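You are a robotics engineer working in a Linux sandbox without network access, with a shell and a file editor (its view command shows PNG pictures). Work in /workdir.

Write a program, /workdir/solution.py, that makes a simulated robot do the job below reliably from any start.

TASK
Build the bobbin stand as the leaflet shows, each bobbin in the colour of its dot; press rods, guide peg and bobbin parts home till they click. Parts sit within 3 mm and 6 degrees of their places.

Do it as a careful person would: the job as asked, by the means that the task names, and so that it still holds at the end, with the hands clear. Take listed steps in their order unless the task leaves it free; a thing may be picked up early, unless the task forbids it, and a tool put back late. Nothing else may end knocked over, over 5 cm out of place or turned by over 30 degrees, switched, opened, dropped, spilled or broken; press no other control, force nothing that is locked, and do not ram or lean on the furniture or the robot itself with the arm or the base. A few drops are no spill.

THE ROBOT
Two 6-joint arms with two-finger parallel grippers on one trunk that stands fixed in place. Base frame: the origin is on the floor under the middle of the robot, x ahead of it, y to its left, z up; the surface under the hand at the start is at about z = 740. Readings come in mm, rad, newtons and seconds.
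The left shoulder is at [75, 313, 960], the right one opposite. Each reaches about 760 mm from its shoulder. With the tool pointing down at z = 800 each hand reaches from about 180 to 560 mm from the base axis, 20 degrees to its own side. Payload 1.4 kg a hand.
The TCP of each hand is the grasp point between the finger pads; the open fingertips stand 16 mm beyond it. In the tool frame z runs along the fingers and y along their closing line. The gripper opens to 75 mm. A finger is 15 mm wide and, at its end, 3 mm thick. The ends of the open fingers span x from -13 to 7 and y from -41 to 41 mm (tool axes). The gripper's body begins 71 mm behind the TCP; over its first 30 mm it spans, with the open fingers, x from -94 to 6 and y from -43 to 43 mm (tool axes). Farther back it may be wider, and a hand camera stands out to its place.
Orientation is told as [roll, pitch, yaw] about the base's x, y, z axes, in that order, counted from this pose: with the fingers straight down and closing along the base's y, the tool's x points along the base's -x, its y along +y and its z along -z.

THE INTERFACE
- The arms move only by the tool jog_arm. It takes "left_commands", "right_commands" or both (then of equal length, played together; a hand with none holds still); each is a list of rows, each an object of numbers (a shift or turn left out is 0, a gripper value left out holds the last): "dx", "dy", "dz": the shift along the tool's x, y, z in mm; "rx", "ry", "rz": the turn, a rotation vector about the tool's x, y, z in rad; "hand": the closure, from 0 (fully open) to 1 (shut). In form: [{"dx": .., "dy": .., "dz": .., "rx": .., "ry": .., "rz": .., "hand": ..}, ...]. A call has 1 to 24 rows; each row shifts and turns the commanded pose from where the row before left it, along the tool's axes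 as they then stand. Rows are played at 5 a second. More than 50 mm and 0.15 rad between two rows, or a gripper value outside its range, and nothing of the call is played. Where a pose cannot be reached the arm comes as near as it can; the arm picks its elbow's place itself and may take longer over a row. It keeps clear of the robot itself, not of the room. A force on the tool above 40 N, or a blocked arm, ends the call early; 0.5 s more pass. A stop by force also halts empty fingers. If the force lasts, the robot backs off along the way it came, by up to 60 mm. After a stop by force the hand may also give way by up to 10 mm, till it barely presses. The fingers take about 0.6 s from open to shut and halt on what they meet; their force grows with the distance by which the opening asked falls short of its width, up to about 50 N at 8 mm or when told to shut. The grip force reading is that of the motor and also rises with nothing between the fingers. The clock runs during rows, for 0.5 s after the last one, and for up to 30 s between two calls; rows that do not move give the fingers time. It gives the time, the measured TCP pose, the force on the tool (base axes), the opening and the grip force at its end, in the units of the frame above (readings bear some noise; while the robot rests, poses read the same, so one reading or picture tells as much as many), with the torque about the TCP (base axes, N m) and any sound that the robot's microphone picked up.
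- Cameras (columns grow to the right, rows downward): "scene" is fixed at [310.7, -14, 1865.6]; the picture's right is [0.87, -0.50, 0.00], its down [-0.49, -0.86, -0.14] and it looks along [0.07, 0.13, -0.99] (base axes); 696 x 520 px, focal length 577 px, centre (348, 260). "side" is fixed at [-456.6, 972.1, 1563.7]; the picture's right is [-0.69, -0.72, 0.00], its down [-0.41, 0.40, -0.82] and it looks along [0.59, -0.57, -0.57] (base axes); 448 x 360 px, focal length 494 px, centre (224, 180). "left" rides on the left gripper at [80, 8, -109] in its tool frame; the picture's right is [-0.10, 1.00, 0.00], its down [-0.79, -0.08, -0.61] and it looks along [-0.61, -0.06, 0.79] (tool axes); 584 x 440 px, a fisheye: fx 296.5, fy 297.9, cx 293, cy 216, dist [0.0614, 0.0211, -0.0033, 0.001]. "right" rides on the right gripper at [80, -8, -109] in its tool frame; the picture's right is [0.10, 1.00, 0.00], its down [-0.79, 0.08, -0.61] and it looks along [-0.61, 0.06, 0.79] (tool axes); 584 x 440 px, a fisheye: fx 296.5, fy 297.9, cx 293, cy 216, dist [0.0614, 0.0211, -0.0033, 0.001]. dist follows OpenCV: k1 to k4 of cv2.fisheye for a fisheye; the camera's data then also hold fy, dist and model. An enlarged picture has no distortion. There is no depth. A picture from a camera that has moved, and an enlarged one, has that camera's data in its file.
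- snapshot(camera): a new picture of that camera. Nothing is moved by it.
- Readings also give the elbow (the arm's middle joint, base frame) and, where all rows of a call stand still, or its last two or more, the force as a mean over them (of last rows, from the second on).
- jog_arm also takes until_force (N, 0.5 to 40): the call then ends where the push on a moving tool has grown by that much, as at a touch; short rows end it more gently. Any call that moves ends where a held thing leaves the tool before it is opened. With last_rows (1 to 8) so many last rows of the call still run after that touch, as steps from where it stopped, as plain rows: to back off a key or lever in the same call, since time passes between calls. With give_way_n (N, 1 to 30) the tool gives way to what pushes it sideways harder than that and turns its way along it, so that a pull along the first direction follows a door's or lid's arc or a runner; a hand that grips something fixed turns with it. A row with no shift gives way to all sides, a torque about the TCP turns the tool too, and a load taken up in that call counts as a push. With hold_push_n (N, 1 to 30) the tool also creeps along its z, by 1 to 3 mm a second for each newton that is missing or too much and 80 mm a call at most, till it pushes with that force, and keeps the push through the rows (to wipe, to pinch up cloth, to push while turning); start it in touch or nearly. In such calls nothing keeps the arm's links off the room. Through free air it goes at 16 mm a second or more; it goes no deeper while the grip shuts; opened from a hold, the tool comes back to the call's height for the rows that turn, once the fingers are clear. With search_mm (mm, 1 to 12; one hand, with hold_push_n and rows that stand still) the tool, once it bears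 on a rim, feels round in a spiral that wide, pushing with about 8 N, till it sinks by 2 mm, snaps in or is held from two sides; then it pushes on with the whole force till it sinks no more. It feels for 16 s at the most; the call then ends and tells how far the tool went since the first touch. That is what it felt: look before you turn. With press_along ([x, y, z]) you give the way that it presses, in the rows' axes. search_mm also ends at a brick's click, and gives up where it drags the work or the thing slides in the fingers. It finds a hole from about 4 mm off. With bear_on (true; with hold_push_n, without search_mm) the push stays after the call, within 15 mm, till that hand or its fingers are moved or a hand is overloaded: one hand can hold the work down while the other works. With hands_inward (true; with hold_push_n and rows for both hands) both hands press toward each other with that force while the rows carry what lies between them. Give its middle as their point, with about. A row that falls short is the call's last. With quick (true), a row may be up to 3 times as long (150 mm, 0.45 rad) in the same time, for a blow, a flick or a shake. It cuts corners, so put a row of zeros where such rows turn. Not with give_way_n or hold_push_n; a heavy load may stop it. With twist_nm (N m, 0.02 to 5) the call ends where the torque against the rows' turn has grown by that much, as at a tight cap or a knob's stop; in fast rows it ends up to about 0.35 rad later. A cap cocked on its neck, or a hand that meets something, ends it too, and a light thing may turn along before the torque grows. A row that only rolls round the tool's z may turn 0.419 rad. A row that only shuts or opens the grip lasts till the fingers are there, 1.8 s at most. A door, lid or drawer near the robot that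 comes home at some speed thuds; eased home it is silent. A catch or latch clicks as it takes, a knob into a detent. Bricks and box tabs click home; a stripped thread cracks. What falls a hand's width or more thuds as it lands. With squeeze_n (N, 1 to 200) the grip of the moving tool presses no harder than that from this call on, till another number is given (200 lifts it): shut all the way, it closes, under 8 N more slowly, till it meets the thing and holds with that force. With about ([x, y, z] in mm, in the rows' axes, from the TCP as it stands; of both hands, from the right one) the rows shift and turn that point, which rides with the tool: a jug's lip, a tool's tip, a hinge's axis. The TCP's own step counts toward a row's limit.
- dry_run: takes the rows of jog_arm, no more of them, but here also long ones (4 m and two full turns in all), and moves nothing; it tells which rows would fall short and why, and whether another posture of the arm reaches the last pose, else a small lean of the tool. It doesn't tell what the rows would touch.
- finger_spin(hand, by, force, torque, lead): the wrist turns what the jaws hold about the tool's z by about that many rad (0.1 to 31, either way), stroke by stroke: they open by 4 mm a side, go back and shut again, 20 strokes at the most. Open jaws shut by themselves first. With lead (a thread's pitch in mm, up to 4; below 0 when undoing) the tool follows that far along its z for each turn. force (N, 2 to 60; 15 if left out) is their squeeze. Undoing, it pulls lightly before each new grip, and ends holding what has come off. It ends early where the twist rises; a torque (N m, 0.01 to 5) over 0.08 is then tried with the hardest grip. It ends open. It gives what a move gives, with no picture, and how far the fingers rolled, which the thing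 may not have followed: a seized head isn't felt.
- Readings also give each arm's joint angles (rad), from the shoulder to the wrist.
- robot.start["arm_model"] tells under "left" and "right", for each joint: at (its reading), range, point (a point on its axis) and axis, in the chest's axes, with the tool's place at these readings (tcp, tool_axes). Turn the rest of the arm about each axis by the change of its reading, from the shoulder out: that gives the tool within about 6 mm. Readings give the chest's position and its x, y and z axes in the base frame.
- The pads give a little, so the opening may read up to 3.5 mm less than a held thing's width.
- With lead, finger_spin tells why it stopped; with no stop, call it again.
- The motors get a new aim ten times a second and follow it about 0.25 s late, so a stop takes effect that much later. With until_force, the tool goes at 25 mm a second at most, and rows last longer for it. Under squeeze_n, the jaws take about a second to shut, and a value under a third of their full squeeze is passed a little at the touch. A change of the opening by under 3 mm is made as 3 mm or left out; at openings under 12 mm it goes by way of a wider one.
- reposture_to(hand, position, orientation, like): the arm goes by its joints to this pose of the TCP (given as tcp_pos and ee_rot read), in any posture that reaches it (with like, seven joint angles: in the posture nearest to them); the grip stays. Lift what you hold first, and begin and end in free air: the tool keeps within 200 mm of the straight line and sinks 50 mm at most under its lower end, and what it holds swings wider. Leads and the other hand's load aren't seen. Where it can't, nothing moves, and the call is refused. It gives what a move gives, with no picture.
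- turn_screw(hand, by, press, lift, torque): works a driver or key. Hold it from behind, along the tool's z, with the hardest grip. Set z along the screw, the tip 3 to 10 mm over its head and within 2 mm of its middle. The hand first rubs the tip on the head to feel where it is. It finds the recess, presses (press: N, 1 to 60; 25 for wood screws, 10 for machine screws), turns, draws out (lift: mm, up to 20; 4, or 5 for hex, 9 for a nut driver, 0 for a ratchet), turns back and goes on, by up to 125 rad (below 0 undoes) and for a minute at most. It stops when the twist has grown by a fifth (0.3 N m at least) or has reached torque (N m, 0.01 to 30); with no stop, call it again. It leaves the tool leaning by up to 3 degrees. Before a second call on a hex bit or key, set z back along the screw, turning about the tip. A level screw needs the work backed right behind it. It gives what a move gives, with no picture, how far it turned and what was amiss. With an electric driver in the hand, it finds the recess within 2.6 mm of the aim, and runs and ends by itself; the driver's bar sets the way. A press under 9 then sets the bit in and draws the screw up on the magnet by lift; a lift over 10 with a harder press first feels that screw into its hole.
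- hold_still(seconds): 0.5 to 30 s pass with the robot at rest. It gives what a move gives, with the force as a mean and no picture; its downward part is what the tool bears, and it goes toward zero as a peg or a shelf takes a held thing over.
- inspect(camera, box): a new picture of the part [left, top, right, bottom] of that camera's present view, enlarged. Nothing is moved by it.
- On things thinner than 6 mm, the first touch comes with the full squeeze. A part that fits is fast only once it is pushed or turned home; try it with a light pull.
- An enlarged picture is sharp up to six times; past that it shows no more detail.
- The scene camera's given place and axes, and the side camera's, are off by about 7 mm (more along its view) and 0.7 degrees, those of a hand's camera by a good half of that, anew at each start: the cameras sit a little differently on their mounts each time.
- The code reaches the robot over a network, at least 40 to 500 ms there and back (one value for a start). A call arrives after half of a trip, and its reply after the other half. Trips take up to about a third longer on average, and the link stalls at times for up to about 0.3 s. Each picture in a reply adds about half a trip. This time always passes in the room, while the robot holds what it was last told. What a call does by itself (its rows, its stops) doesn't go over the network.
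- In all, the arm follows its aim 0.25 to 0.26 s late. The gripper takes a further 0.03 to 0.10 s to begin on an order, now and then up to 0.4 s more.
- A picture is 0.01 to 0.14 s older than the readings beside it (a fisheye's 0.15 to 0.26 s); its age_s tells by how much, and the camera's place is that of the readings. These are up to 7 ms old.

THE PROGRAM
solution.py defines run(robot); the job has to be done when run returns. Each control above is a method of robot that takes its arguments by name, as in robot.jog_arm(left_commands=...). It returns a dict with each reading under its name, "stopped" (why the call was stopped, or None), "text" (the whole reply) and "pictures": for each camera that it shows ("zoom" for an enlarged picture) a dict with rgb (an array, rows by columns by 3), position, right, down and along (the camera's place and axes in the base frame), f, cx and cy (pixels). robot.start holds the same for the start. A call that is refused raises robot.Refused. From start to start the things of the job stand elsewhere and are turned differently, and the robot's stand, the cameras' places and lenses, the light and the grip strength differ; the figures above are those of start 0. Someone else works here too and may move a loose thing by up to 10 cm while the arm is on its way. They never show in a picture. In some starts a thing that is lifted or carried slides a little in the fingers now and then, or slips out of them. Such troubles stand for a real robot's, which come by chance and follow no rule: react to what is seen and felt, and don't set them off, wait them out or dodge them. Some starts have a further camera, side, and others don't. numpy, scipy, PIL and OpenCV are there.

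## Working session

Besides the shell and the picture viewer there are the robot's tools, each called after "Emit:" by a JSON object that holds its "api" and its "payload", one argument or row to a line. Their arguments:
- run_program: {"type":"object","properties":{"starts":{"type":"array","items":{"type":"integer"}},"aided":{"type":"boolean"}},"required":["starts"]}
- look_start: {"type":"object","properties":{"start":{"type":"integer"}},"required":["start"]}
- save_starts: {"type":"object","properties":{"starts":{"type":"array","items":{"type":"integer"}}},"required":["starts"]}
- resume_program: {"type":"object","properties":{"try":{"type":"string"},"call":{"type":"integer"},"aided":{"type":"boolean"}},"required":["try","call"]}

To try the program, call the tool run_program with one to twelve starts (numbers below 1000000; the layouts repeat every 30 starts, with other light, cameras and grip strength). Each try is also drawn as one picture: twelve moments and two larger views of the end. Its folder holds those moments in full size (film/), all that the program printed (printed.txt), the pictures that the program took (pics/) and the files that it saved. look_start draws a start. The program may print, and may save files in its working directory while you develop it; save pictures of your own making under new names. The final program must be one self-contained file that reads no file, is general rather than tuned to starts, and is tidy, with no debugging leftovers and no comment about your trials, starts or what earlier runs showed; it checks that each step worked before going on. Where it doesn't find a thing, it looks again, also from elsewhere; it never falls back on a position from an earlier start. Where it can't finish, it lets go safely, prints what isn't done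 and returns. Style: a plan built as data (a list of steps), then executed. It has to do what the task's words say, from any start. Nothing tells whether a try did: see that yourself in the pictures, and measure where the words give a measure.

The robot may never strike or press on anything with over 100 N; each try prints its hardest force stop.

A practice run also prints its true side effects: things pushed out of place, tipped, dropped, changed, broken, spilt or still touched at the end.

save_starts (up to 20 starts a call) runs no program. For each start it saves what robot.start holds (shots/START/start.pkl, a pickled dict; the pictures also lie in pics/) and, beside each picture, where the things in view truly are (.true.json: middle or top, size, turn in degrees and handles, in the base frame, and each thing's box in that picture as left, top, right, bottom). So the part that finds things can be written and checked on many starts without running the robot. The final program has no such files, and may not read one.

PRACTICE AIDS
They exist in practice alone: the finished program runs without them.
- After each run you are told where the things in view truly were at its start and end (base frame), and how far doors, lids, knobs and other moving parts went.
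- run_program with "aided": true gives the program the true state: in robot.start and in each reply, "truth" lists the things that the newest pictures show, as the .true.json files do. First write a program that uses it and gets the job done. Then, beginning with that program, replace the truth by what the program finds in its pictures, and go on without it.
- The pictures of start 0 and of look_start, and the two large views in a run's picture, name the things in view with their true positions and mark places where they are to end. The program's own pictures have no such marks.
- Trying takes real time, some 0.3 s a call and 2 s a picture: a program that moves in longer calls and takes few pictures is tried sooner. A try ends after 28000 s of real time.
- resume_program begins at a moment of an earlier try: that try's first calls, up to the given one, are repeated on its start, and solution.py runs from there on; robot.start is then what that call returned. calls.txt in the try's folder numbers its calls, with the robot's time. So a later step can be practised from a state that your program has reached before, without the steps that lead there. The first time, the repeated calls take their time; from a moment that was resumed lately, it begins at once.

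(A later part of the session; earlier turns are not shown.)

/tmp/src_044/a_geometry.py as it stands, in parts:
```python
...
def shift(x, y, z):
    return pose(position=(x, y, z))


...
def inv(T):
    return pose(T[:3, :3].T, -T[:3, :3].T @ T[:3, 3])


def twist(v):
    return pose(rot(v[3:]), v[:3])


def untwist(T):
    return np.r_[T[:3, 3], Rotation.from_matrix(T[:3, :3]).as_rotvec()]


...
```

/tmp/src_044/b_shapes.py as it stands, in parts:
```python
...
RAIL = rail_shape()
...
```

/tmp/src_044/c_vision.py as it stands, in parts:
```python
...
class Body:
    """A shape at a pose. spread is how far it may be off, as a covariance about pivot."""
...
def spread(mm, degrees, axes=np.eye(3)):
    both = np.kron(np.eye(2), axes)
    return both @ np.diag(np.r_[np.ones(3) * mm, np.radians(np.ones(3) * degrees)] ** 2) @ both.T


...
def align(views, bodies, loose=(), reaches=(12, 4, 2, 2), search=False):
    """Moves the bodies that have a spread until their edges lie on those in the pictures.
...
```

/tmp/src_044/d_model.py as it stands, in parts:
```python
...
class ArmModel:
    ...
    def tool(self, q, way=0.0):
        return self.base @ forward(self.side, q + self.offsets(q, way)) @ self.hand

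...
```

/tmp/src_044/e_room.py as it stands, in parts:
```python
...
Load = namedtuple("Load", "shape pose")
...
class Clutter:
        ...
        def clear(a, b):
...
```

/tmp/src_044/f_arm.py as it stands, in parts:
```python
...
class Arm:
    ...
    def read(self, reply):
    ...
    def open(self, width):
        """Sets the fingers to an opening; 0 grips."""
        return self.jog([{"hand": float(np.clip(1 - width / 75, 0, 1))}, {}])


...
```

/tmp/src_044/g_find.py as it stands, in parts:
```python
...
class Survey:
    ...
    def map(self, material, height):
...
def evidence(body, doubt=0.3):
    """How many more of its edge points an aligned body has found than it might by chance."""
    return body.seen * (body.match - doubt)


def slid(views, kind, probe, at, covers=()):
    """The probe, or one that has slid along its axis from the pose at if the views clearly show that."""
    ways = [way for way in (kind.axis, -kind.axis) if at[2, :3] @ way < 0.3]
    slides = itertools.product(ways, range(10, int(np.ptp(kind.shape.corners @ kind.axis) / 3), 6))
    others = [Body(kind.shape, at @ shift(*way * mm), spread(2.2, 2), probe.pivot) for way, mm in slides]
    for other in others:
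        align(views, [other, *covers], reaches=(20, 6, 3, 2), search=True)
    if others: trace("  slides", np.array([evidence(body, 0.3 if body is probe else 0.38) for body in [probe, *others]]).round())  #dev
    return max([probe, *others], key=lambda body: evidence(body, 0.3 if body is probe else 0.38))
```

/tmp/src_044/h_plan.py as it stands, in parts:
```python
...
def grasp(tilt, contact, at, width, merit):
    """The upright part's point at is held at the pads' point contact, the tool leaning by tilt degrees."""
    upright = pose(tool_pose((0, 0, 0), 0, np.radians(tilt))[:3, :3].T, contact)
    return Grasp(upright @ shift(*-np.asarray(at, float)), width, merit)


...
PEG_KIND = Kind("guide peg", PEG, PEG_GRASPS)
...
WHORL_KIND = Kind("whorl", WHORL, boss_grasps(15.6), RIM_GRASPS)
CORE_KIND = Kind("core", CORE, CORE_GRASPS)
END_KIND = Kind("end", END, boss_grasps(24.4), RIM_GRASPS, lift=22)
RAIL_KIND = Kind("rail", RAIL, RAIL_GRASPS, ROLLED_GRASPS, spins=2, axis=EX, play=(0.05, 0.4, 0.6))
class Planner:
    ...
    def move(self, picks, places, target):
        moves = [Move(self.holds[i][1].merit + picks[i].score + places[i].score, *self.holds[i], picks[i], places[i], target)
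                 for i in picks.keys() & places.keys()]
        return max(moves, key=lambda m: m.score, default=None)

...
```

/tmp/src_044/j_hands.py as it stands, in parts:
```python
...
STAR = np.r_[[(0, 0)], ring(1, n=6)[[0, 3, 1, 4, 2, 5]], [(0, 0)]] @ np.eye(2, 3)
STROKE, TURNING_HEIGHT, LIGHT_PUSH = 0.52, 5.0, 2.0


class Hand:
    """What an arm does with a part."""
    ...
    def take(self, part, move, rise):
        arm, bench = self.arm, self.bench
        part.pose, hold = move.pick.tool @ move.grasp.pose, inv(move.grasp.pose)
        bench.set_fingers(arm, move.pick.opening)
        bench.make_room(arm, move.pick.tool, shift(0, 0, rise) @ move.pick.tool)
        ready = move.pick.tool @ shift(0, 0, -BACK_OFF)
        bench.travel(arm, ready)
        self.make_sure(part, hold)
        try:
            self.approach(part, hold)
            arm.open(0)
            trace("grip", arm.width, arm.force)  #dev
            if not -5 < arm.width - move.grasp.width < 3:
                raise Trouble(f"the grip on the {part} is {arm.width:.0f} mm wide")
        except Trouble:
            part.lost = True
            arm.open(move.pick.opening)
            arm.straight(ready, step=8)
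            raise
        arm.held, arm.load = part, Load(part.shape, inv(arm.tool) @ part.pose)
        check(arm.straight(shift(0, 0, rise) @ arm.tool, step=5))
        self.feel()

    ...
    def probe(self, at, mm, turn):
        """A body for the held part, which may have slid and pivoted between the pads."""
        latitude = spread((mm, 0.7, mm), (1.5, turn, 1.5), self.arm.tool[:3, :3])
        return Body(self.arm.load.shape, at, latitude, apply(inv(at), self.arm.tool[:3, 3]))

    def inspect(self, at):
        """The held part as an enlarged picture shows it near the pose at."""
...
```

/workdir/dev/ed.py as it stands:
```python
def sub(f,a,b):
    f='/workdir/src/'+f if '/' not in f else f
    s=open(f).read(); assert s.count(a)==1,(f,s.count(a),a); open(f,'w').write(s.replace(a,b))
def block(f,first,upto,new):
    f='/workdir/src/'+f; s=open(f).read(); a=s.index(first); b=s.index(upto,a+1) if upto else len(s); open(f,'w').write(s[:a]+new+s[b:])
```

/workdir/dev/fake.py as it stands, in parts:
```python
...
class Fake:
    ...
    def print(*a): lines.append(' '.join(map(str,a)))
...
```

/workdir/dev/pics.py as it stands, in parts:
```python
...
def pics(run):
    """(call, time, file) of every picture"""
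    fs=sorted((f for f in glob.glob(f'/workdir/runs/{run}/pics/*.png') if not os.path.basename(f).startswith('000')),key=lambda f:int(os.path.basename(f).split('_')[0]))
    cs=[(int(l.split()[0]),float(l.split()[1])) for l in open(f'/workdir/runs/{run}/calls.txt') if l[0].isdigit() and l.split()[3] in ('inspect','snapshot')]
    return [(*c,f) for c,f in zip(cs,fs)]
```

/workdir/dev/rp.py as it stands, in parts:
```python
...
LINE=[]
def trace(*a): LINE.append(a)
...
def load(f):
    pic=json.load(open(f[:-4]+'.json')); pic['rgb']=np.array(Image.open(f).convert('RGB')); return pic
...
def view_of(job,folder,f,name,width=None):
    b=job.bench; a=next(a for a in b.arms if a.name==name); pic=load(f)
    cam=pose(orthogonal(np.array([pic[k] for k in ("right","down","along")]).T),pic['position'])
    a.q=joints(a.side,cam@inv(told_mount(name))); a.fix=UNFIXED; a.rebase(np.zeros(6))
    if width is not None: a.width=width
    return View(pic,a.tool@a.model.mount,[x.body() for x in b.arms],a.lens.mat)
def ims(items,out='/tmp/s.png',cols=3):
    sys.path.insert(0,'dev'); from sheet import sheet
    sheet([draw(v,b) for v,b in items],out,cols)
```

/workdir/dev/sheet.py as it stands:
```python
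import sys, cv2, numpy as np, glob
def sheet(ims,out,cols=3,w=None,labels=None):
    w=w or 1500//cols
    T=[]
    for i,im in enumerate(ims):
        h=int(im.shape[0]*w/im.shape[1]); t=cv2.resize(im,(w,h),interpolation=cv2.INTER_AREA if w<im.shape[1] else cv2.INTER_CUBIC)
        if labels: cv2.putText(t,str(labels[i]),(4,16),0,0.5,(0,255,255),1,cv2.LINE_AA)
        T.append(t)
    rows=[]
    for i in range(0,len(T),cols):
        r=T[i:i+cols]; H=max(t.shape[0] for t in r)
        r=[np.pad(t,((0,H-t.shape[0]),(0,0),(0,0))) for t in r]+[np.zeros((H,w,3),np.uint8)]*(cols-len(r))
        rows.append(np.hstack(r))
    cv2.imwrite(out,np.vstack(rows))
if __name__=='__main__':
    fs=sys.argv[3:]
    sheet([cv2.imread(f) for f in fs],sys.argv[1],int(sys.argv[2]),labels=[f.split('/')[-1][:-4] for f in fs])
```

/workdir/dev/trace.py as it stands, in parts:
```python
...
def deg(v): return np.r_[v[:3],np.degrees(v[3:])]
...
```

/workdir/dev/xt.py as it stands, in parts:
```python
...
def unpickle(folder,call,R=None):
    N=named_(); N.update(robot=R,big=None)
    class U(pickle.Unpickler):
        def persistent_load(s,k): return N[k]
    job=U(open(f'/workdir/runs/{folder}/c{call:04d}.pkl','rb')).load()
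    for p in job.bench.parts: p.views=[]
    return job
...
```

```bash
cd /workdir && awk '/CHECKPOINT 466/{f=1} f' runs/044_start107/trace.txt | head -120 | tail -85 | cut -c1-180; cd runs/044_start107 && python ../../dev/sheet.py /tmp/s.png 3 v061_feel.jpg v062_feel.jpg v063_feel.jpg v064_measure.jpg v070_measure.jpg v079_measure.jpg
```

```text
  slides [-40. -34. -43. -40.]
   pic 68
grope [10.  2.  1.  0. -1. -4.] [ 16.12   0.33 -13.     0.11  -4.87   0.28]
feel 0.25 232 [ 19.17   1.35 -15.19   0.08  -5.27   1.75]
feel 0.26 231 [ 19.27   1.29 -15.27  -0.02  -5.59   1.65]
  slides [-12. -40. -37. -37.]
   pic 69
watch -0.05 2182 [ 458.48  213.45 1016.48]
  followed [ 1. -2. -4.  5. -4. -6.]
  slides [-53. -52. -45. -49.]
measure 0.24 322 0.93 134 [-1.3  1.2 -0.5 -0.1  0.1  0.1] [-3.3 -0.  -0.1  0.  -0.3 -0. ]
   pic 70
feel 0.09 218 [ 1.45  0.3   0.06 -0.33  1.18  0.31]
feel 0.12 218 [ 7.81  0.48 -6.58 -0.92 -8.43  0.72]
  slides [-45. -33. -41. -41.]
   pic 71
grope [10.  5.  3.  1.  1.  1.] [ 16.34   0.33 -13.06   0.1   -4.31   0.31]
feel 0.23 228 [ 17.5    0.48 -13.92   0.63  -6.85  -0.04]
feel 0.27 235 [ 20.02   1.72 -15.95  -0.13  -3.52   2.39]
  slides [-15. -40. -34. -46.]
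   pic 72
  slides [-48. -46. -42. -60.]
measure 0.25 326 0.92 134 [-1.3  1.2 -0.6 -0.1  0.1  0.2] [-3.3  0.  -0.1  0.  -0.3 -0. ]
   pic 73
TROUBLE the purple core is not to be seen in the fingers
  followed [ 3. -2.  5. -1.  2.  3.]
plank 0.97 138
  plank moved by 2.51
  followed [-1. -2. -1. -2. -9.  0.]
feel 0.12 219 [ 1.42  0.36  0.05 -0.4   0.64  0.35]
feel 0.18 211 [  6.94   0.43 -10.47  -0.83   6.53   1.28]
  slides [-39. -29. -42. -45.]
   pic 74
grope [ 8.  3.  0.  0. -1. -2.] [ 16.51   0.34 -13.15   0.13  -5.34   0.28]
feel 0.24 228 [ 17.16   0.45 -13.69   0.43  -7.32   0.13]
feel 0.26 226 [ 17.64   0.47 -13.98   0.47  -8.84   0.09]
  slides [-14. -38. -39. -52.]
   pic 75
watch 0.75 133 [570.07 122.32 976.26]
  followed [-2. -2.  3.  0. -0. -0.]
  slides [ -9. -47. -75. -75.]
measure 0.27 316 0.94 97 [-1.6  1.7 -1.   0.   0.1  0.2] [-1.5 -0.8 -0.3  0.1 -0.1 -0. ]
   pic 76
feel 0.18 219 [ 1.53 -0.06 -0.   -0.5   1.06  0.84]
feel 0.11 209 [ 1.99  0.31 -1.42 -0.97 -9.94  0.86]
  slides [-27. -35. -44. -42.]
   pic 77
grope [ 8.  7.  3.  1. -0. -1.] [ 19.11   0.07 -15.06  -0.36 -13.27   0.5 ]
feel 0.23 235 [ 19.55   0.05 -15.66  -0.33 -13.5    0.48]
feel 0.27 227 [ 17.74   0.52 -14.03   0.38  -9.24   0.29]
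  slides [-15. -70. -56. -51.]
   pic 78
  slides [-14. -46. -56. -57.]
measure 0.25 314 0.92 98 [-1.3  1.8 -0.4  0.1  0.1  0.1] [-1.6 -0.8 -0.   0.1 -0.1 -0.1]
   pic 79
TROUBLE the purple core is not to be seen in the fingers
  followed [ 1.  6. -2. -2.  4.  2.]
plank 1.0 123
  plank moved by 2.17
  followed [-2. -9.  4.  6. -1. -7.]
CHECKPOINT 526 cpu 98
plank 0.97 170
  plank moved by 2.12
  followed [-1.  5. -6.  5.  1.  2.]
  followed [ -5.  -2.   5.   2. -10.  -1.]
  followed [ 0. -0. -3. -1.  0. -3.]
  followed [ 5. -4. -1. -3.  2.  2.]
  followed [-1.  2.  3. -0.  2.  2.]
  followed [-0. -1. -4. -2.  0. -4.]
  followed [-1. -2. -5.  1. -8.  0.]
tray 1.1 0.77 448.0 -418.0 272.0
  guess rail 0.95 0.89 [ 473.43 -416.04  757.54] 
  guess purple core 0.99 0.83 [298.59  -4.69 774.46] 
  guess teal core 0.99 0.79 [ 392.08 -519.61  761.99] 
  guess orange core 0.89 0.72 [ 522.36 -419.29  763.82] 
  guess rail 0.67 0.72 [ 471.83 -392.31  758.69] spare
  guess rail 0.67 0.52 [ 474.63 -449.95  758.34] spare
  guess rod 1.0 0.12 [ 564.23 -331.5   821.12] spare
  guess rod 1.0 0.1 [ 570.03 -431.88  821.46] spare
  guess rod 1.0 0.09 [ 572.75 -490.43  821.3 ] spare
  guess rod 1.0 0.06 [ 566.93 -382.42  821.94] spare
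  guess orange core 0.71 0.33 [ 487.96 -395.19  780.03] spare
  guess orange core 0.61 0.32 [ 191.48 -130.55  757.53] spare
  guess purple core 0.54 0.33 [411.34 148.85 778.66] spare
  guess teal core 0.55 0.29 [ 414.66 -523.69  762.11] spare
```

View /tmp/s.png

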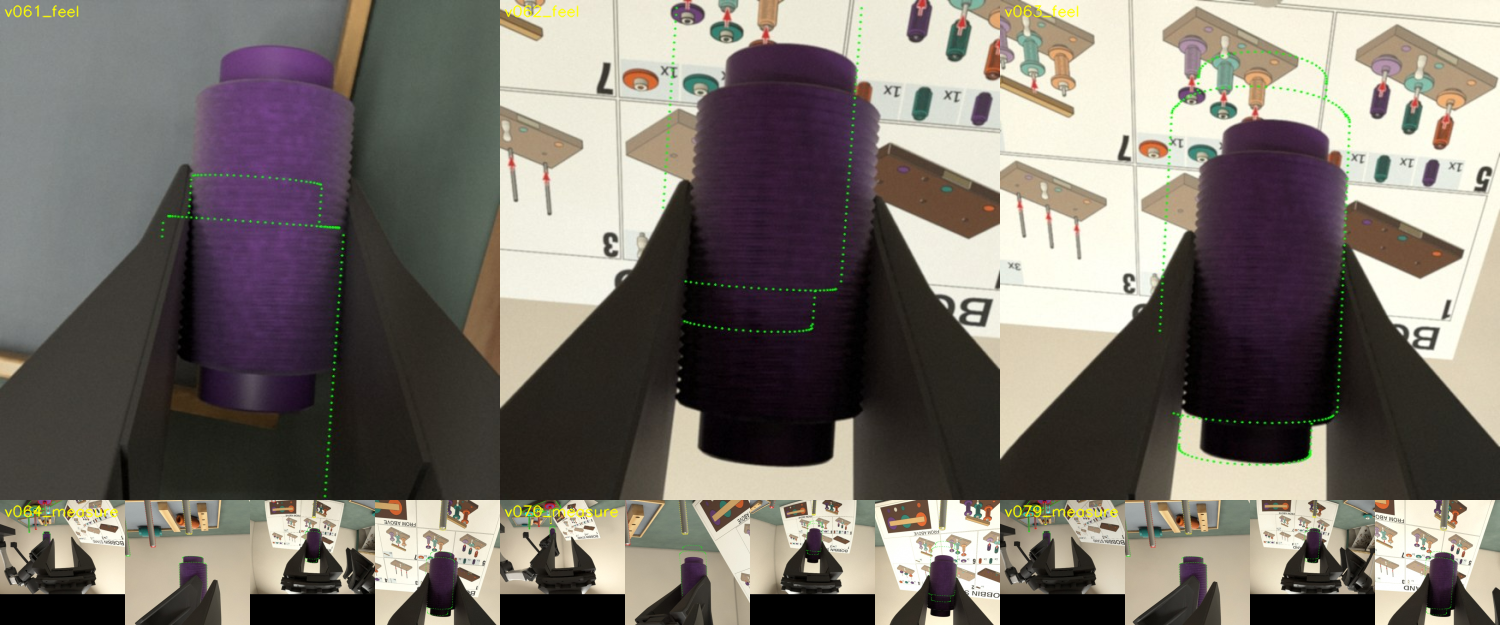

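```bash
cd /workdir && grep -B12 "CHECKPOINT 466" runs/044_start107/trace.txt | cut -c1-200; grep -h -B3 -A3 "slides" runs/044_start100/trace.txt | grep -A6 "feel 0.81 67" | cut -c1-200; cat dev/pics.py; grep -n "def look" -A22 src/f_arm.py; sed -n 1,58p src/c_vision.py
```

```text
settle [ 0.14 -0.25  0.1   0.21 -0.13  0.13] 0.3
settle [-0.25  0.27  0.38  0.06 -0.01 -0.19] 0.53
grip 31.9 [-0.68  0.34  1.2 ]
feel 0.08 218 [ 1.34  0.37 -0.44 -0.46  1.12  0.46]
feel 0.09 218 [ 2.47  0.46 -2.18 -0.48 -3.62  0.29]
  slides [-48. -49. -37. -19. -45. -47. -35.]
   pic 60
grope [ 0. -2. -3. -5. -5. -5.] [  7.77   0.67 -16.21   0.05  -1.53   0.51]
feel 0.19 221 [  8.15   0.63 -14.86  -0.56  -3.39   1.26]
feel 0.22 222 [  7.8    0.88 -14.15  -0.4   -3.71   1.38]
  slides [-25. -56. -31. -24. -41. -38. -26.]
   pic 61
CHECKPOINT 466 cpu 79
feel 0.81 67 [ 0.04 -0.86  0.88  0.15  0.14  0.04]
  slides [34. 38. 38. 28. 26. 23. 25. 21.]
   pic 26
CHECKPOINT 260 cpu 57
  followed [-5.  6. -2.  1.  1. -1.]
  followed [ -2.   2.   2. -11.  -9.   4.]
feel 0.99 76 [ 0.38  0.    1.   -0.02 -0.42  0.01]
import re,glob,os
def pics(run):
    """(call, time, file) of every picture"""
    fs=sorted((f for f in glob.glob(f'/workdir/runs/{run}/pics/*.png') if not os.path.basename(f).startswith('000')),key=lambda f:int(os.path.basename(f).split('_')[0]))
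    cs=[(int(l.split()[0]),float(l.split()[1])) for l in open(f'/workdir/runs/{run}/calls.txt') if l[0].isdigit() and l.split()[3] in ('inspect','snapshot')]
    return [(*c,f) for c,f in zip(cs,fs)]
40:    def look(self, name, lens, points=None):
41-        """A new view through the named camera's lens, enlarged on the points if there are any."""
42-        if points is None:
43-            picture = self.robot.snapshot(camera=name)["pictures"][name]
44-        else:
45-            pixels = lens.project(points)
46-            half = np.minimum(max(np.ptp(pixels, axis=0).max() / 2 + 12, 50), lens.size / 2)
47-            middle = np.clip((pixels.min(0) + pixels.max(0)) / 2, half, lens.size - half)
48-            box = [int(v) for v in (*(middle - half), *(middle + half))]
49-            picture = self.robot.inspect(camera=name, box=box)["pictures"]["zoom"]
50-        return View(picture, lens.camera, [arm.body() for arm in self.arms], lens.mat)
51-
52-
53-class Arm:
54-    """An arm and its camera. tool is the tool's true pose, with what the last look found amiss (fix) put right.
55-
56-    The robot aims at the posture wish + lead, where lead makes up for the joints' friction.
57-    """
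58-
59-    def __init__(self, rig, name):
60-        self.rig, self.name, self.side = rig, name, SIDES[name]
61-        self.q, self.way, self.fix = None, 0.0, UNFIXED
62-        self.held = self.load = None
--
107:    def look(self, points=None):
108-        self.lens.camera = self.tool @ self.model.mount
109-        return self.rig.look(self.name, self.lens, points)
110-
111-    def rebase(self, lead):
112-        """Takes the posture that the arm has for the one that it was sent to."""
113-        self.wish, self.lead, self.trim = self.q, lead, np.zeros(6)
114-        self.update()
115-
116-    def jog(self, rows, **options):
117-        reply = self.rig.call("jog_arm", **{f"{self.name}_commands": rows}, **options)
118-        if reply["stopped"]:
119-            self.rebase(np.zeros(6))
120-        return reply
121-
122-    def play(self, postures, rest=0, **options):
123-        """Moves through postures and rests for some rows. A row that falls short leaves the aim somewhere along it."""
124-        postures = np.array([*postures, *[postures[-1]] * rest]) + self.trim
125-        for first in range(0, len(postures), 24):
126-            wishes, leads = [self.wish, *postures[first:first + 24]], [self.lead]
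127-            for change in np.diff(wishes, axis=0):
128-                leads.append(np.clip(leads[-1] + 1.5 * change, -FRICTION, FRICTION))
129-            aims = [forward(self.side, q) for q in np.add(wishes, leads)]


# -------------------------------------------------------------------- vision

class View:
    """A picture with its lens, the pose of its camera, and the hands that may hide things in it."""

    def __init__(self, picture, camera=None, hands=(), mat=None):
        self.rgb = picture["rgb"].astype(np.float32)
        self.light = (self.rgb / 255) ** 2.2
        self.size = np.array(self.rgb.shape[1::-1])
        told = pose(orthogonal(np.array([picture[k] for k in ("right", "down", "along")]).T), picture["position"])
        self.camera = told if camera is None else camera
        self.fisheye = picture.get("dist")
        self.focal = np.array([picture["f"], picture.get("fy", picture["f"])])
        self.centre = np.array([picture["cx"], picture["cy"]]) - (0.5 if self.fisheye is None else 0.7)
        self.riders, self.mat = [(hand.shape, inv(self.camera) @ hand.pose) for hand in hands], mat

    @property
    def hands(self):
        return [Body(shape, self.camera @ at) for shape, at in self.riders]

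    def project(self, points, camera=None):
        X = apply(inv(self.camera if camera is None else camera), points)
        if self.fisheye is None:
            return self.centre + self.focal * X[..., :2] / np.maximum(X[..., 2:], 1e-3)
        r = np.maximum(norm(X[..., :2], axis=-1, keepdims=True), 1e-9)
        off = np.arctan2(r, X[..., 2:])
        return self.centre + self.focal * X[..., :2] * off * np.polyval([*self.fisheye[::-1], 1], off ** 2) / r

    def shows(self, pixels, border=3):
        return ((pixels > border) & (pixels < self.size - 1 - border)).all(-1)

    def sample(self, image, pixels):
        grid = np.asarray(pixels, np.float32).reshape(-1, 2)
        rows = np.resize(grid, (len(grid) // 1024 + 1, 1024, 2))
        values = cv2.remap(image, rows, None, cv2.INTER_LINEAR, borderMode=cv2.BORDER_REPLICATE)
        return values.reshape((-1,) + image.shape[2:])[:len(grid)].reshape(pixels.shape[:-1] + image.shape[2:])

    def contrast(self, pixels, normals, reach):
        """The strength of edges along each normal, in half pixels from -reach to reach."""
        along = np.arange(-reach - 0.75, reach + 1, 0.5)
        line = pixels[:, None] + along[:, None] * normals[:, None]
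        tangents = (normals[:, ::-1] * [1, -1])[:, None]
        light = sum(self.sample(self.light, line + k * tangents) for k in (-2, -1, 0, 1, 2)) / 5
        level = cv2.blur(light.max(-1), (12, 1))[:, 1:-2]
        return norm(light[:, 3:] - light[:, :-3], axis=-1) * 77 / (level + 0.01) ** 0.545


class Body:
    """A shape at a pose. spread is how far it may be off, as a covariance about pivot."""

    def __init__(self, shape, at, spread=None, pivot=(0, 0, 0)):
        self.shape, self.pose, self.spread, self.pivot = shape, at, spread, np.asarray(pivot, float)
        self.match = self.seen = 0.0

    def hides(self, eye, points, grow):
        back = inv(self.pose)
```

```bash
cd /workdir && grep -B34 "CHECKPOINT 466" runs/044_start107/trace.txt | head -24 | cut -c1-200; cat > dev/t79.py <<'E'
exec(open('dev/rp.py').read())
folder,call='044_start107',466
job=unpickle(folder,call); b=job.bench; arm=next(a for a in b.arms if a.held); step,part,move=job.errand
print(deg(untwist(move.grasp.pose)),deg(untwist(arm.load.pose)), move.grasp.pose)
P=[f for c,t,f in pics(folder) if c<=call][-6:]; print(P)
out=[]
for f in P:
    v=view_of(job,folder,f,arm.name); out.append((v,[Body(part.shape,arm.tool@arm.load.pose,1)]))
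ims(out,cols=3)
E
python dev/t79.py
```

```text
  guess orange core 0.57 0.12 [ 190.96 -196.76  774.25] spare
  guess orange core 0.53 0.16 [214.39 -71.57 756.55] spare
  guess orange core 0.56 0.13 [ 162.93 -185.09  754.76] spare
  guess purple core 0.52 0.16 [ 298.75 -367.07  763.87] spare
   pic 55
  followed [  0. -11.  23. -14.   3.   0.]
  followed [ 1. -3. -2. -3. -2.  7.]
examine orange core [0.43] [-1.97  2.81  0.9   0.48  1.69 -0.  ] [-0.75  0.66 -0.02]
   pic 56
  followed [ 1.  3.  7. -7.  5. -1.]
round 0.74 62 [-2.86 -0.12 -0.28]
sharpen purple core 0.49 0.52 223 [-2.58  0.4  -0.35  0.2   2.38 -0.  ]
   pic 57
orient purple core [14.84  3.37]
=== purple core right -1.07 -36 55 seat 674.9
  followed [ 1. -0. -2.  5.  1.  4.]
round 0.71 68 [ 1.7  -0.31 -0.52]
sharpen purple core 0.64 0.47 499 [ 0.59  0.07 -0.02 -0.08 -0.97  0.  ]
   pic 58
settle [ 0.57  1.84  0.12 -0.12 -0.29  0.17] 1.93
sharpen purple core 0.55 0.55 752 [ 0.6  -0.61  0.22 -0.19  0.3   0.  ]
   pic 59
settle [ 0.14 -0.25  0.1   0.21 -0.13  0.13] 0.3
settle [-0.25  0.27  0.38  0.06 -0.01 -0.19] 0.53
[  28.67    0.     26.08   -0.   -125.     -0.  ] [  26.96   -4.67   26.14    0.81 -125.27   -0.97] [[-0.57  0.   -0.82 28.67]
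 [ 0.    1.    0.    0.  ]
 [ 0.82  0.   -0.57 26.08]
 [ 0.    0.    0.    1.  ]]
['/workdir/runs/044_start107/pics/497_right.png', '/workdir/runs/044_start107/pics/498_zoom.png', '/workdir/runs/044_start107/pics/500_zoom.png', '/workdir/runs/044_start107/pics/505_zoom.png', '/workdir/runs/044_start107/pics/506_right.png', '/workdir/runs/044_start107/pics/507_zoom.png']
```

View /tmp/s.png

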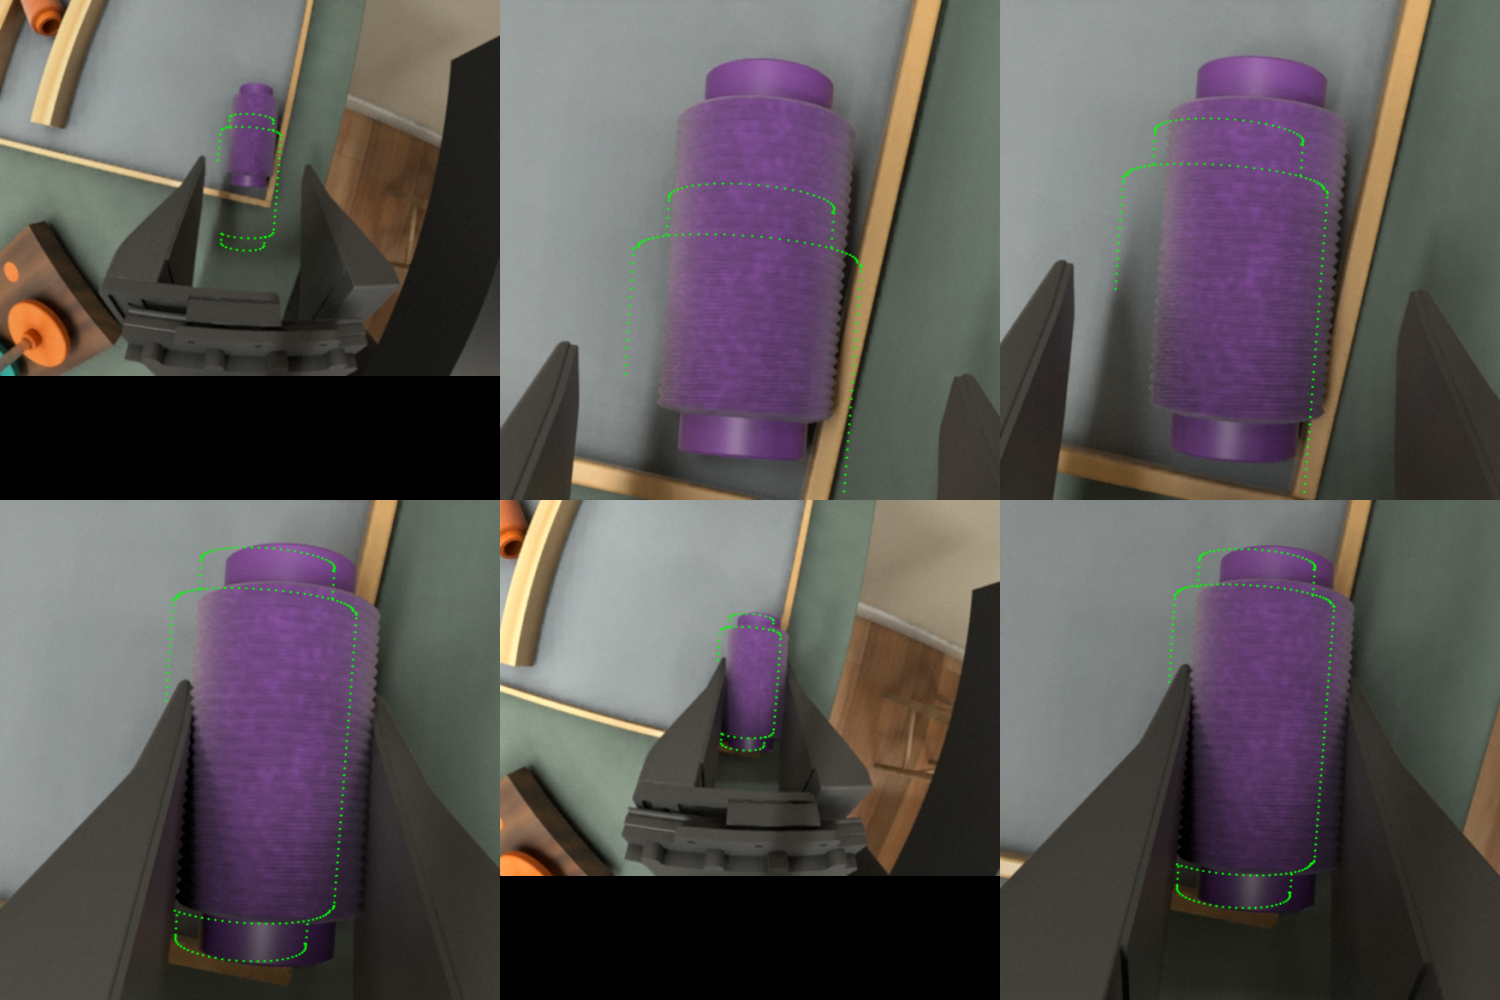

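```bash
cd /workdir && python - <<'E'
exec(open('dev/ed.py').read())
sub('src/j_hands.py','''        arm.held, arm.load = part, Load(part.shape, inv(arm.tool) @ part.pose)
''','''        off_hold = untwist(inv(arm.tool) @ part.pose @ hold) * ALONG_PADS
        arm.held, arm.load = part, Load(part.shape, twist(off_hold) @ move.grasp.pose)
''')
sub('src/j_hands.py','''STROKE, TURNING_HEIGHT, LIGHT_PUSH = 0.52, 5.0, 2.0
''','''STROKE, TURNING_HEIGHT, LIGHT_PUSH = 0.52, 5.0, 2.0
ALONG_PADS = np.array([1, 0, 1, 0, 1, 0])
''')
block('src/g_find.py','''    if others: trace("  slides"''','''ZZZ''','') if False else None
s=open('src/g_find.py').read()
i=s.index('    if others: trace("  slides"')
s=s[:i]+'''    doubt = max(probe.match, 0.38)
    if others: trace("  slides", probe.match, np.array([evidence(body, doubt) for body in others]).round())  #dev
    return max([probe, *others], key=lambda body: 4 if body is probe else evidence(body, doubt))
'''
open('src/g_find.py','w').write(s)
E
cat > dev/t80.py <<'E'
exec(open('dev/rp.py').read())
rng=np.random.default_rng(int(sys.argv[1]))
for folder in sorted(os.path.basename(p) for p in glob.glob('runs/044_start*') if os.path.isdir(p))[int(sys.argv[1])::2]:
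    res=[]
    for c in sorted(glob.glob(f'runs/{folder}/c*.pkl')):
        call=int(c[-8:-4]); job=unpickle(folder,call); b=job.bench; arm=next((a for a in b.arms if a.held),None)
        if not arm or arm.held.kind in (WHORL_KIND,END_KIND) or call>1100: continue
        f=[f for c,t,f in pics(folder) if c<=call][-1]
        if 'zoom' not in f: continue
        z=view_of(job,folder,f,arm.name); arm.look=lambda pts=None: z
        h=Hand(b,arm); k=arm.held.kind; g=job.errand[2].grasp.pose
        true=arm.tool@g
        out=[]
        for mm in (0,rng.uniform(9,15),rng.uniform(18,24 if k in (CORE_KIND,PEG_KIND) else 34)):
            way=k.axis*(1 if rng.random()<0.5 else -1)
            if true[2,:3]@way>=0.3: way=-way
            best=h.inspect(true@shift(*-way*mm))
            out.append(f"{mm:.0f}:{(inv(true)@best.pose)[:3,3]@k.axis:.0f}")
        res.append(k.name[-4:]+' '+' '.join(out))
    print(folder[9:],' | '.join(res),flush=True)
E
(timeout 570 python dev/t80.py 0 > /tmp/o0.txt 2>&1 &) ; timeout 570 python dev/t80.py 1 > /tmp/o1.txt 2>&1; sleep 8; cat /tmp/o0.txt /tmp/o1.txt
```

```text
100  peg 0:-1 13:-1 20:19 | rod 0:-1 14:-1 28:-1 | rod 0:-0 14:-1 18:-2 | rod 0:-17 10:-17 32:-17 | core 0:0 9:0 19:1 | core 0:2 11:2 24:2 | core 0:2 13:2 20:2 | rail 0:0 11:0 26:0
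103 rod 0:0 12:12 23:23 |  peg 0:2 14:2 19:2 |  peg 0:-0 14:-0 19:-1 | rod 0:-0 10:9 25:3 | rod 0:0 11:1 21:0 | rod 0:0 13:0 21:0 | core 0:-0 13:-0 24:-0 | core 0:-1 12:-1 22:-1 | core 0:0 14:-0 21:0 | core 0:-0 13:-0 22:-0 | core 0:0 15:0 24:0 | rail 0:-6 15:-1 20:-1 | rail 0:-1 12:-1 22:-1 | rail 0:-0 12:-0 25:-0
107  peg 0:-0 13:-1 18:-0 | rod 0:1 12:2 33:3 | rod 0:-1 11:-1 25:25 | rod 0:0 10:1 32:2 | core 0:1 13:1 21:1 | core 0:-0 11:-0 23:-0 | core 0:-0 12:-0 22:-0 | core 0:1 14:1 18:1 | core 0:1 9:1 20:1 | rail 0:-7 13:-6 33:-4
91  peg 0:-1 11:-1 21:20 |  peg 0:1 11:1 20:1 | rod 0:0 11:1 34:0 | rod 0:-0 14:-1 29:-0 | rod 0:1 14:3 22:4 | core 0:1 10:1 20:1 | core 0:2 10:2 21:2 | core 0:-1 12:-0 18:-1 | rail 0:0 11:-8 21:-0
94  peg 0:-0 13:-0 24:23 |  peg 0:-1 10:-1 20:-1 | rod 0:0 11:1 32:2 | rod 0:-1 14:-1 20:-1 | rod 0:0 13:2 26:2 | core 0:1 13:0 21:1 | core 0:1 12:1 19:1 | core 0:0 10:0 24:0 | core 0:1 13:1 22:1 | rail 0:0 11:11 23:17 | rail 0:-0 12:0 32:2 | rail 0:-0 14:-0 23:-0
96  peg 0:0 12:0 21:0 |  peg 0:-1 13:-1 23:18 | rod 0:0 15:4 32:3 | rod 0:-0 12:-2 30:-2 | rod 0:2 13:2 23:2 | core 0:0 11:0 18:0 | core 0:-0 13:0 19:0 | core 0:0 14:0 21:0 | core 0:-0 14:-0 21:0 | rail 0:-1 10:-1 24:-1 | rail 0:-0 10:-9 30:-15 | rail 0:-1 12:-70 26:-6 | rail 0:-8 11:-9 21:-78
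102  peg 0:1 12:1 24:-6 | rod 0:-0 12:11 31:9 | rod 0:0 14:13 27:-0 | rod 0:-1 12:12 20:-1 | core 0:-1 14:0 20:18 | core 0:1 13:1 21:1 | core 0:1 12:2 19:1 | rail 0:-1 15:-1 19:-1
105  peg 0:1 13:1 23:21 | rod 0:1 12:2 26:3 | rod 0:1 13:2 31:2 | rod 0:1 9:1 32:2 | core 0:0 11:0 18:0 | core 0:0 11:0 19:-0 | core 0:-0 10:-0 21:-0 | core 0:0 9:0 22:0 | core 0:2 13:2 19:2 | rail 0:0 9:-9 31:-21 | rail 0:-1 13:-1 21:-1
108  peg 0:0 12:0 19:0 |  peg 0:0 13:1 21:1 | rod 0:-0 11:0 27:-0 | rod 0:0 11:0 19:1 | rod 0:1 10:1 24:2 | core 0:0 13:0 23:0 | core 0:-1 11:-1 19:-1 | core 0:-0 11:-0 21:-0 | core 0:-0 14:-0 22:-0 | core 0:-1 9:-1 21:-1 | core 0:0 14:0 20:0 | rail 0:-1 15:1 24:-2
93  peg 0:-1 13:-1 19:-1 |  peg 0:-0 11:-0 24:24 | rod 0:1 11:1 24:1 | rod 0:0 14:-1 24:0 | rod 0:-0 12:1 18:18 | core 0:0 13:1 21:0 | core 0:-0 11:-0 24:0 | core 0:1 14:0 22:1 | core 0:-0 12:-0 20:-0 | core 0:-1 12:-1 20:-1 | core 0:0 13:0 22:0 | rail 0:1 9:1 33:1
95 rod 0:-1 13:-1 19:19 |  peg 0:0 10:0 24:-24 |  peg 0:-0 13:-2 20:-2 | rod 0:1 10:1 27:0 | rod 0:1 14:0 29:1 | rod 0:1 10:1 24:2 | core 0:0 11:0 20:1 | core 0:1 13:1 18:1 | core 0:2 11:2 18:2 | core 0:1 12:2 23:1 | rail 0:-0 9:-0 19:-0
98  peg 0:0 10:0 20:0 |  peg 0:1 9:1 24:-28 | rod 0:-0 12:0 19:-1 | rod 0:-1 14:-1 31:-1 | rod 0:0 10:0 18:1 | core 0:-1 15:-1 20:-1 | core 0:1 11:1 21:1 | core 0:0 12:0 24:0 | core 0:-1 11:-1 21:-1 | rail 0:-0 15:-0 28:0
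```

```bash
cd /workdir && cat > dev/t81.py <<'E'
exec(open('dev/rp.py').read())
out=[]
for folder in sorted(os.path.basename(p) for p in glob.glob('runs/044_start*') if os.path.isdir(p)):
    for c in sorted(glob.glob(f'runs/{folder}/c*.pkl')):
        call=int(c[-8:-4]); job=unpickle(folder,call); b=job.bench; arm=next((a for a in b.arms if a.held),None)
        if not arm or arm.held.kind is not RAIL_KIND or call>1200: continue
        f=[f for c,t,f in pics(folder) if c<=call][-1]
        if 'zoom' not in f: continue
        z=view_of(job,folder,f,arm.name); arm.look=lambda pts=None: z
        h=Hand(b,arm); k=arm.held.kind; g=job.errand[2].grasp.pose
        true=arm.tool@g; LINE.clear()
        best=h.inspect(true); d=(inv(true)@best.pose)[:3,3]@k.axis
        print(folder,call,round(d),inv(g)[0,3].round(),round(best.match,2),best.seen,[(round(l[1],2),l[2] if l[0]=='feel' else l[2].max()) for l in LINE])
        if abs(d)>4: out+=[(z,[Body(RAIL,true,1)]),(z,[best])]
ims(out[:8],cols=4)
E
python dev/t81.py
```

```text
044_start100 889 0 -49.0 0.81 401 [(np.float64(0.81), np.int64(401)), (np.float64(0.81), np.float64(-51.0))]
044_start102 856 -1 -27.0 0.85 326 [(np.float64(0.85), np.int64(326)), (np.float64(0.85), np.float64(-53.0))]
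044_start103 959 -6 -3.0 0.98 158 [(np.float64(0.93), np.int64(196)), (np.float64(0.93), np.float64(7.0))]
044_start103 1020 -1 -23.0 0.98 225 [(np.float64(0.98), np.int64(225)), (np.float64(0.98), np.float64(-8.0))]
044_start103 1066 0 -23.0 0.94 260 [(np.float64(0.94), np.int64(260)), (np.float64(0.94), np.float64(-25.0))]
044_start103 1112 -1 41.0 0.97 69 [(np.float64(0.97), np.int64(69)), (np.float64(0.97), np.float64(0.0))]
044_start105 899 0 1.0 1.0 81 [(np.float64(1.0), np.int64(81)), (np.float64(1.0), np.float64(0.0))]
044_start105 922 -1 -3.0 0.92 257 [(np.float64(0.92), np.int64(257)), (np.float64(0.92), np.float64(-2.0))]
044_start107 969 -7 -3.0 0.97 155 [(np.float64(0.94), np.int64(192)), (np.float64(0.94), np.float64(6.0))]
044_start108 961 -1 -1.0 0.99 127 [(np.float64(0.99), np.int64(127)), (np.float64(0.99), np.float64(-1.0))]
044_start91 963 0 -3.0 0.99 140 [(np.float64(0.99), np.int64(140)), (np.float64(0.99), np.float64(-0.0))]
044_start93 1048 1 -18.0 0.98 92 [(np.float64(0.98), np.int64(92)), (np.float64(0.98), np.float64(-9.0))]
044_start94 988 0 49.0 0.95 93 [(np.float64(0.95), np.int64(93)), (np.float64(0.95), np.float64(0.0))]
044_start94 1032 0 45.0 0.97 92 [(np.float64(0.97), np.int64(92)), (np.float64(0.97), np.float64(-1.0))]
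044_start94 1054 0 -23.0 0.97 226 [(np.float64(0.97), np.int64(226)), (np.float64(0.97), np.float64(-28.0))]
044_start95 999 0 -5.0 0.9 230 [(np.float64(0.9), np.int64(230)), (np.float64(0.9), np.float64(-36.0))]
044_start96 909 -1 -25.0 0.95 283 [(np.float64(0.95), np.int64(283)), (np.float64(0.95), np.float64(-40.0))]
044_start96 988 0 39.0 0.97 65 [(np.float64(0.97), np.int64(65)), (np.float64(0.97), np.float64(1.0))]
044_start96 1032 -1 17.0 0.95 123 [(np.float64(0.95), np.int64(123)), (np.float64(0.95), np.float64(2.0))]
044_start96 1076 -8 17.0 1.0 107 [(np.float64(0.95), np.int64(125)), (np.float64(0.95), np.float64(5.0))]
044_start96 1121 -8 17.0 0.99 108 [(np.float64(0.95), np.int64(128)), (np.float64(0.95), np.float64(4.0))]
044_start96 1163 -8 17.0 0.99 105 [(np.float64(0.93), np.int64(123)), (np.float64(0.93), np.float64(7.0))]
044_start98 875 0 -27.0 0.75 340 [(np.float64(0.75), np.int64(340)), (np.float64(0.75), np.float64(-32.0))]
```

View /tmp/s.png

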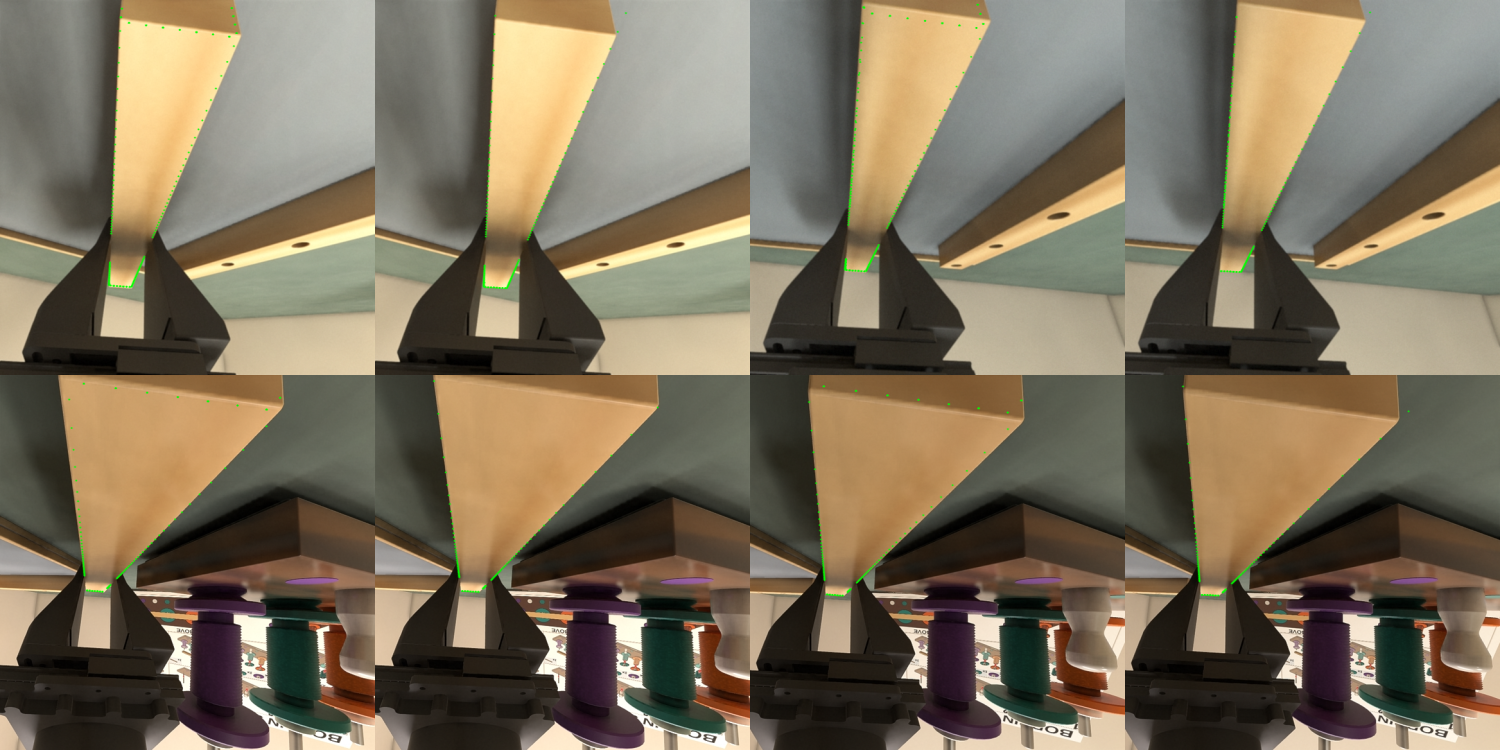

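```bash
cd /workdir && python - <<'E'
s=open('src/g_find.py').read()
i=s.index('def slid(')
s=s[:i]+'''def slid(views, kind, probe, at, covers=()):
    """The probe, or one that has slid along its axis from the pose at if that finds more edges and a greater share of them."""
    ways = [way for way in (kind.axis, -kind.axis) if at[2, :3] @ way < 0.3]
    best, lead = probe, 3
    for way, mm in itertools.product(ways, range(10, int(np.ptp(kind.shape.corners @ kind.axis) / 3) + 3, 6)):
        other = Body(kind.shape, at @ shift(*way * mm), spread(2.2, 2), probe.pivot)
        align(views, [other, *covers], reaches=(20, 6, 3, 2), search=True)
        gain = min(evidence(other, 0) - evidence(probe, 0), evidence(other, max(probe.match, 0.38)))
        if gain > lead:
            best, lead = other, gain
    if best is not probe: trace("  slid", probe.match, probe.seen, best.match, best.seen, lead, (inv(probe.pose) @ best.pose)[:3, 3])  #dev
    return best
'''
open('src/g_find.py','w').write(s)
E
(timeout 570 python dev/t80.py 0 > /tmp/o0.txt 2>&1 &) ; timeout 570 python dev/t80.py 1 > /tmp/o1.txt 2>&1; sleep 8; cat /tmp/o0.txt /tmp/o1.txt | python -c "
import sys,re
n={};bad=[]
for l in sys.stdin:
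    st=l.split()[0]
    for seg in l.split(' ',1)[1].split('|'):
        w=seg.split(); k=w[0]; r=[tuple(map(int,x.split(':'))) for x in w[1:]]
        for j,(mm,d) in enumerate(r):
            ok=abs(d-(r[0][1] if j else 0))<5
            n.setdefault((k,j),[]).append(ok)
            if not ok: bad.append(f'{st} {k} {mm}:{d}')
print({k:f'{sum(v)}/{len(v)}' for k,v in n.items()}); print(bad)"
```

```text
{('peg', 0): '18/18', ('peg', 1): '18/18', ('peg', 2): '18/18', ('rod', 0): '34/35', ('rod', 1): '32/35', ('rod', 2): '31/35', ('core', 0): '48/48', ('core', 1): '48/48', ('core', 2): '47/48', ('rail', 0): '16/16', ('rail', 1): '11/16', ('rail', 2): '10/16'}
['100 rod 0:-17', '103 rod 12:12', '103 rod 23:23', '103 rod 10:9', '103 rail 20:8', '103 rail 12:-71', '103 rail 25:-7', '107 rod 25:25', '107 rail 13:-57', '107 rail 33:-86', '91 rail 11:-8', '91 rail 21:9', '94 rail 11:11', '94 rail 23:17', '102 rod 31:9', '102 rod 14:13', '102 core 20:18', '105 rail 9:-9', '105 rail 31:-21', '95 rod 19:19']
```

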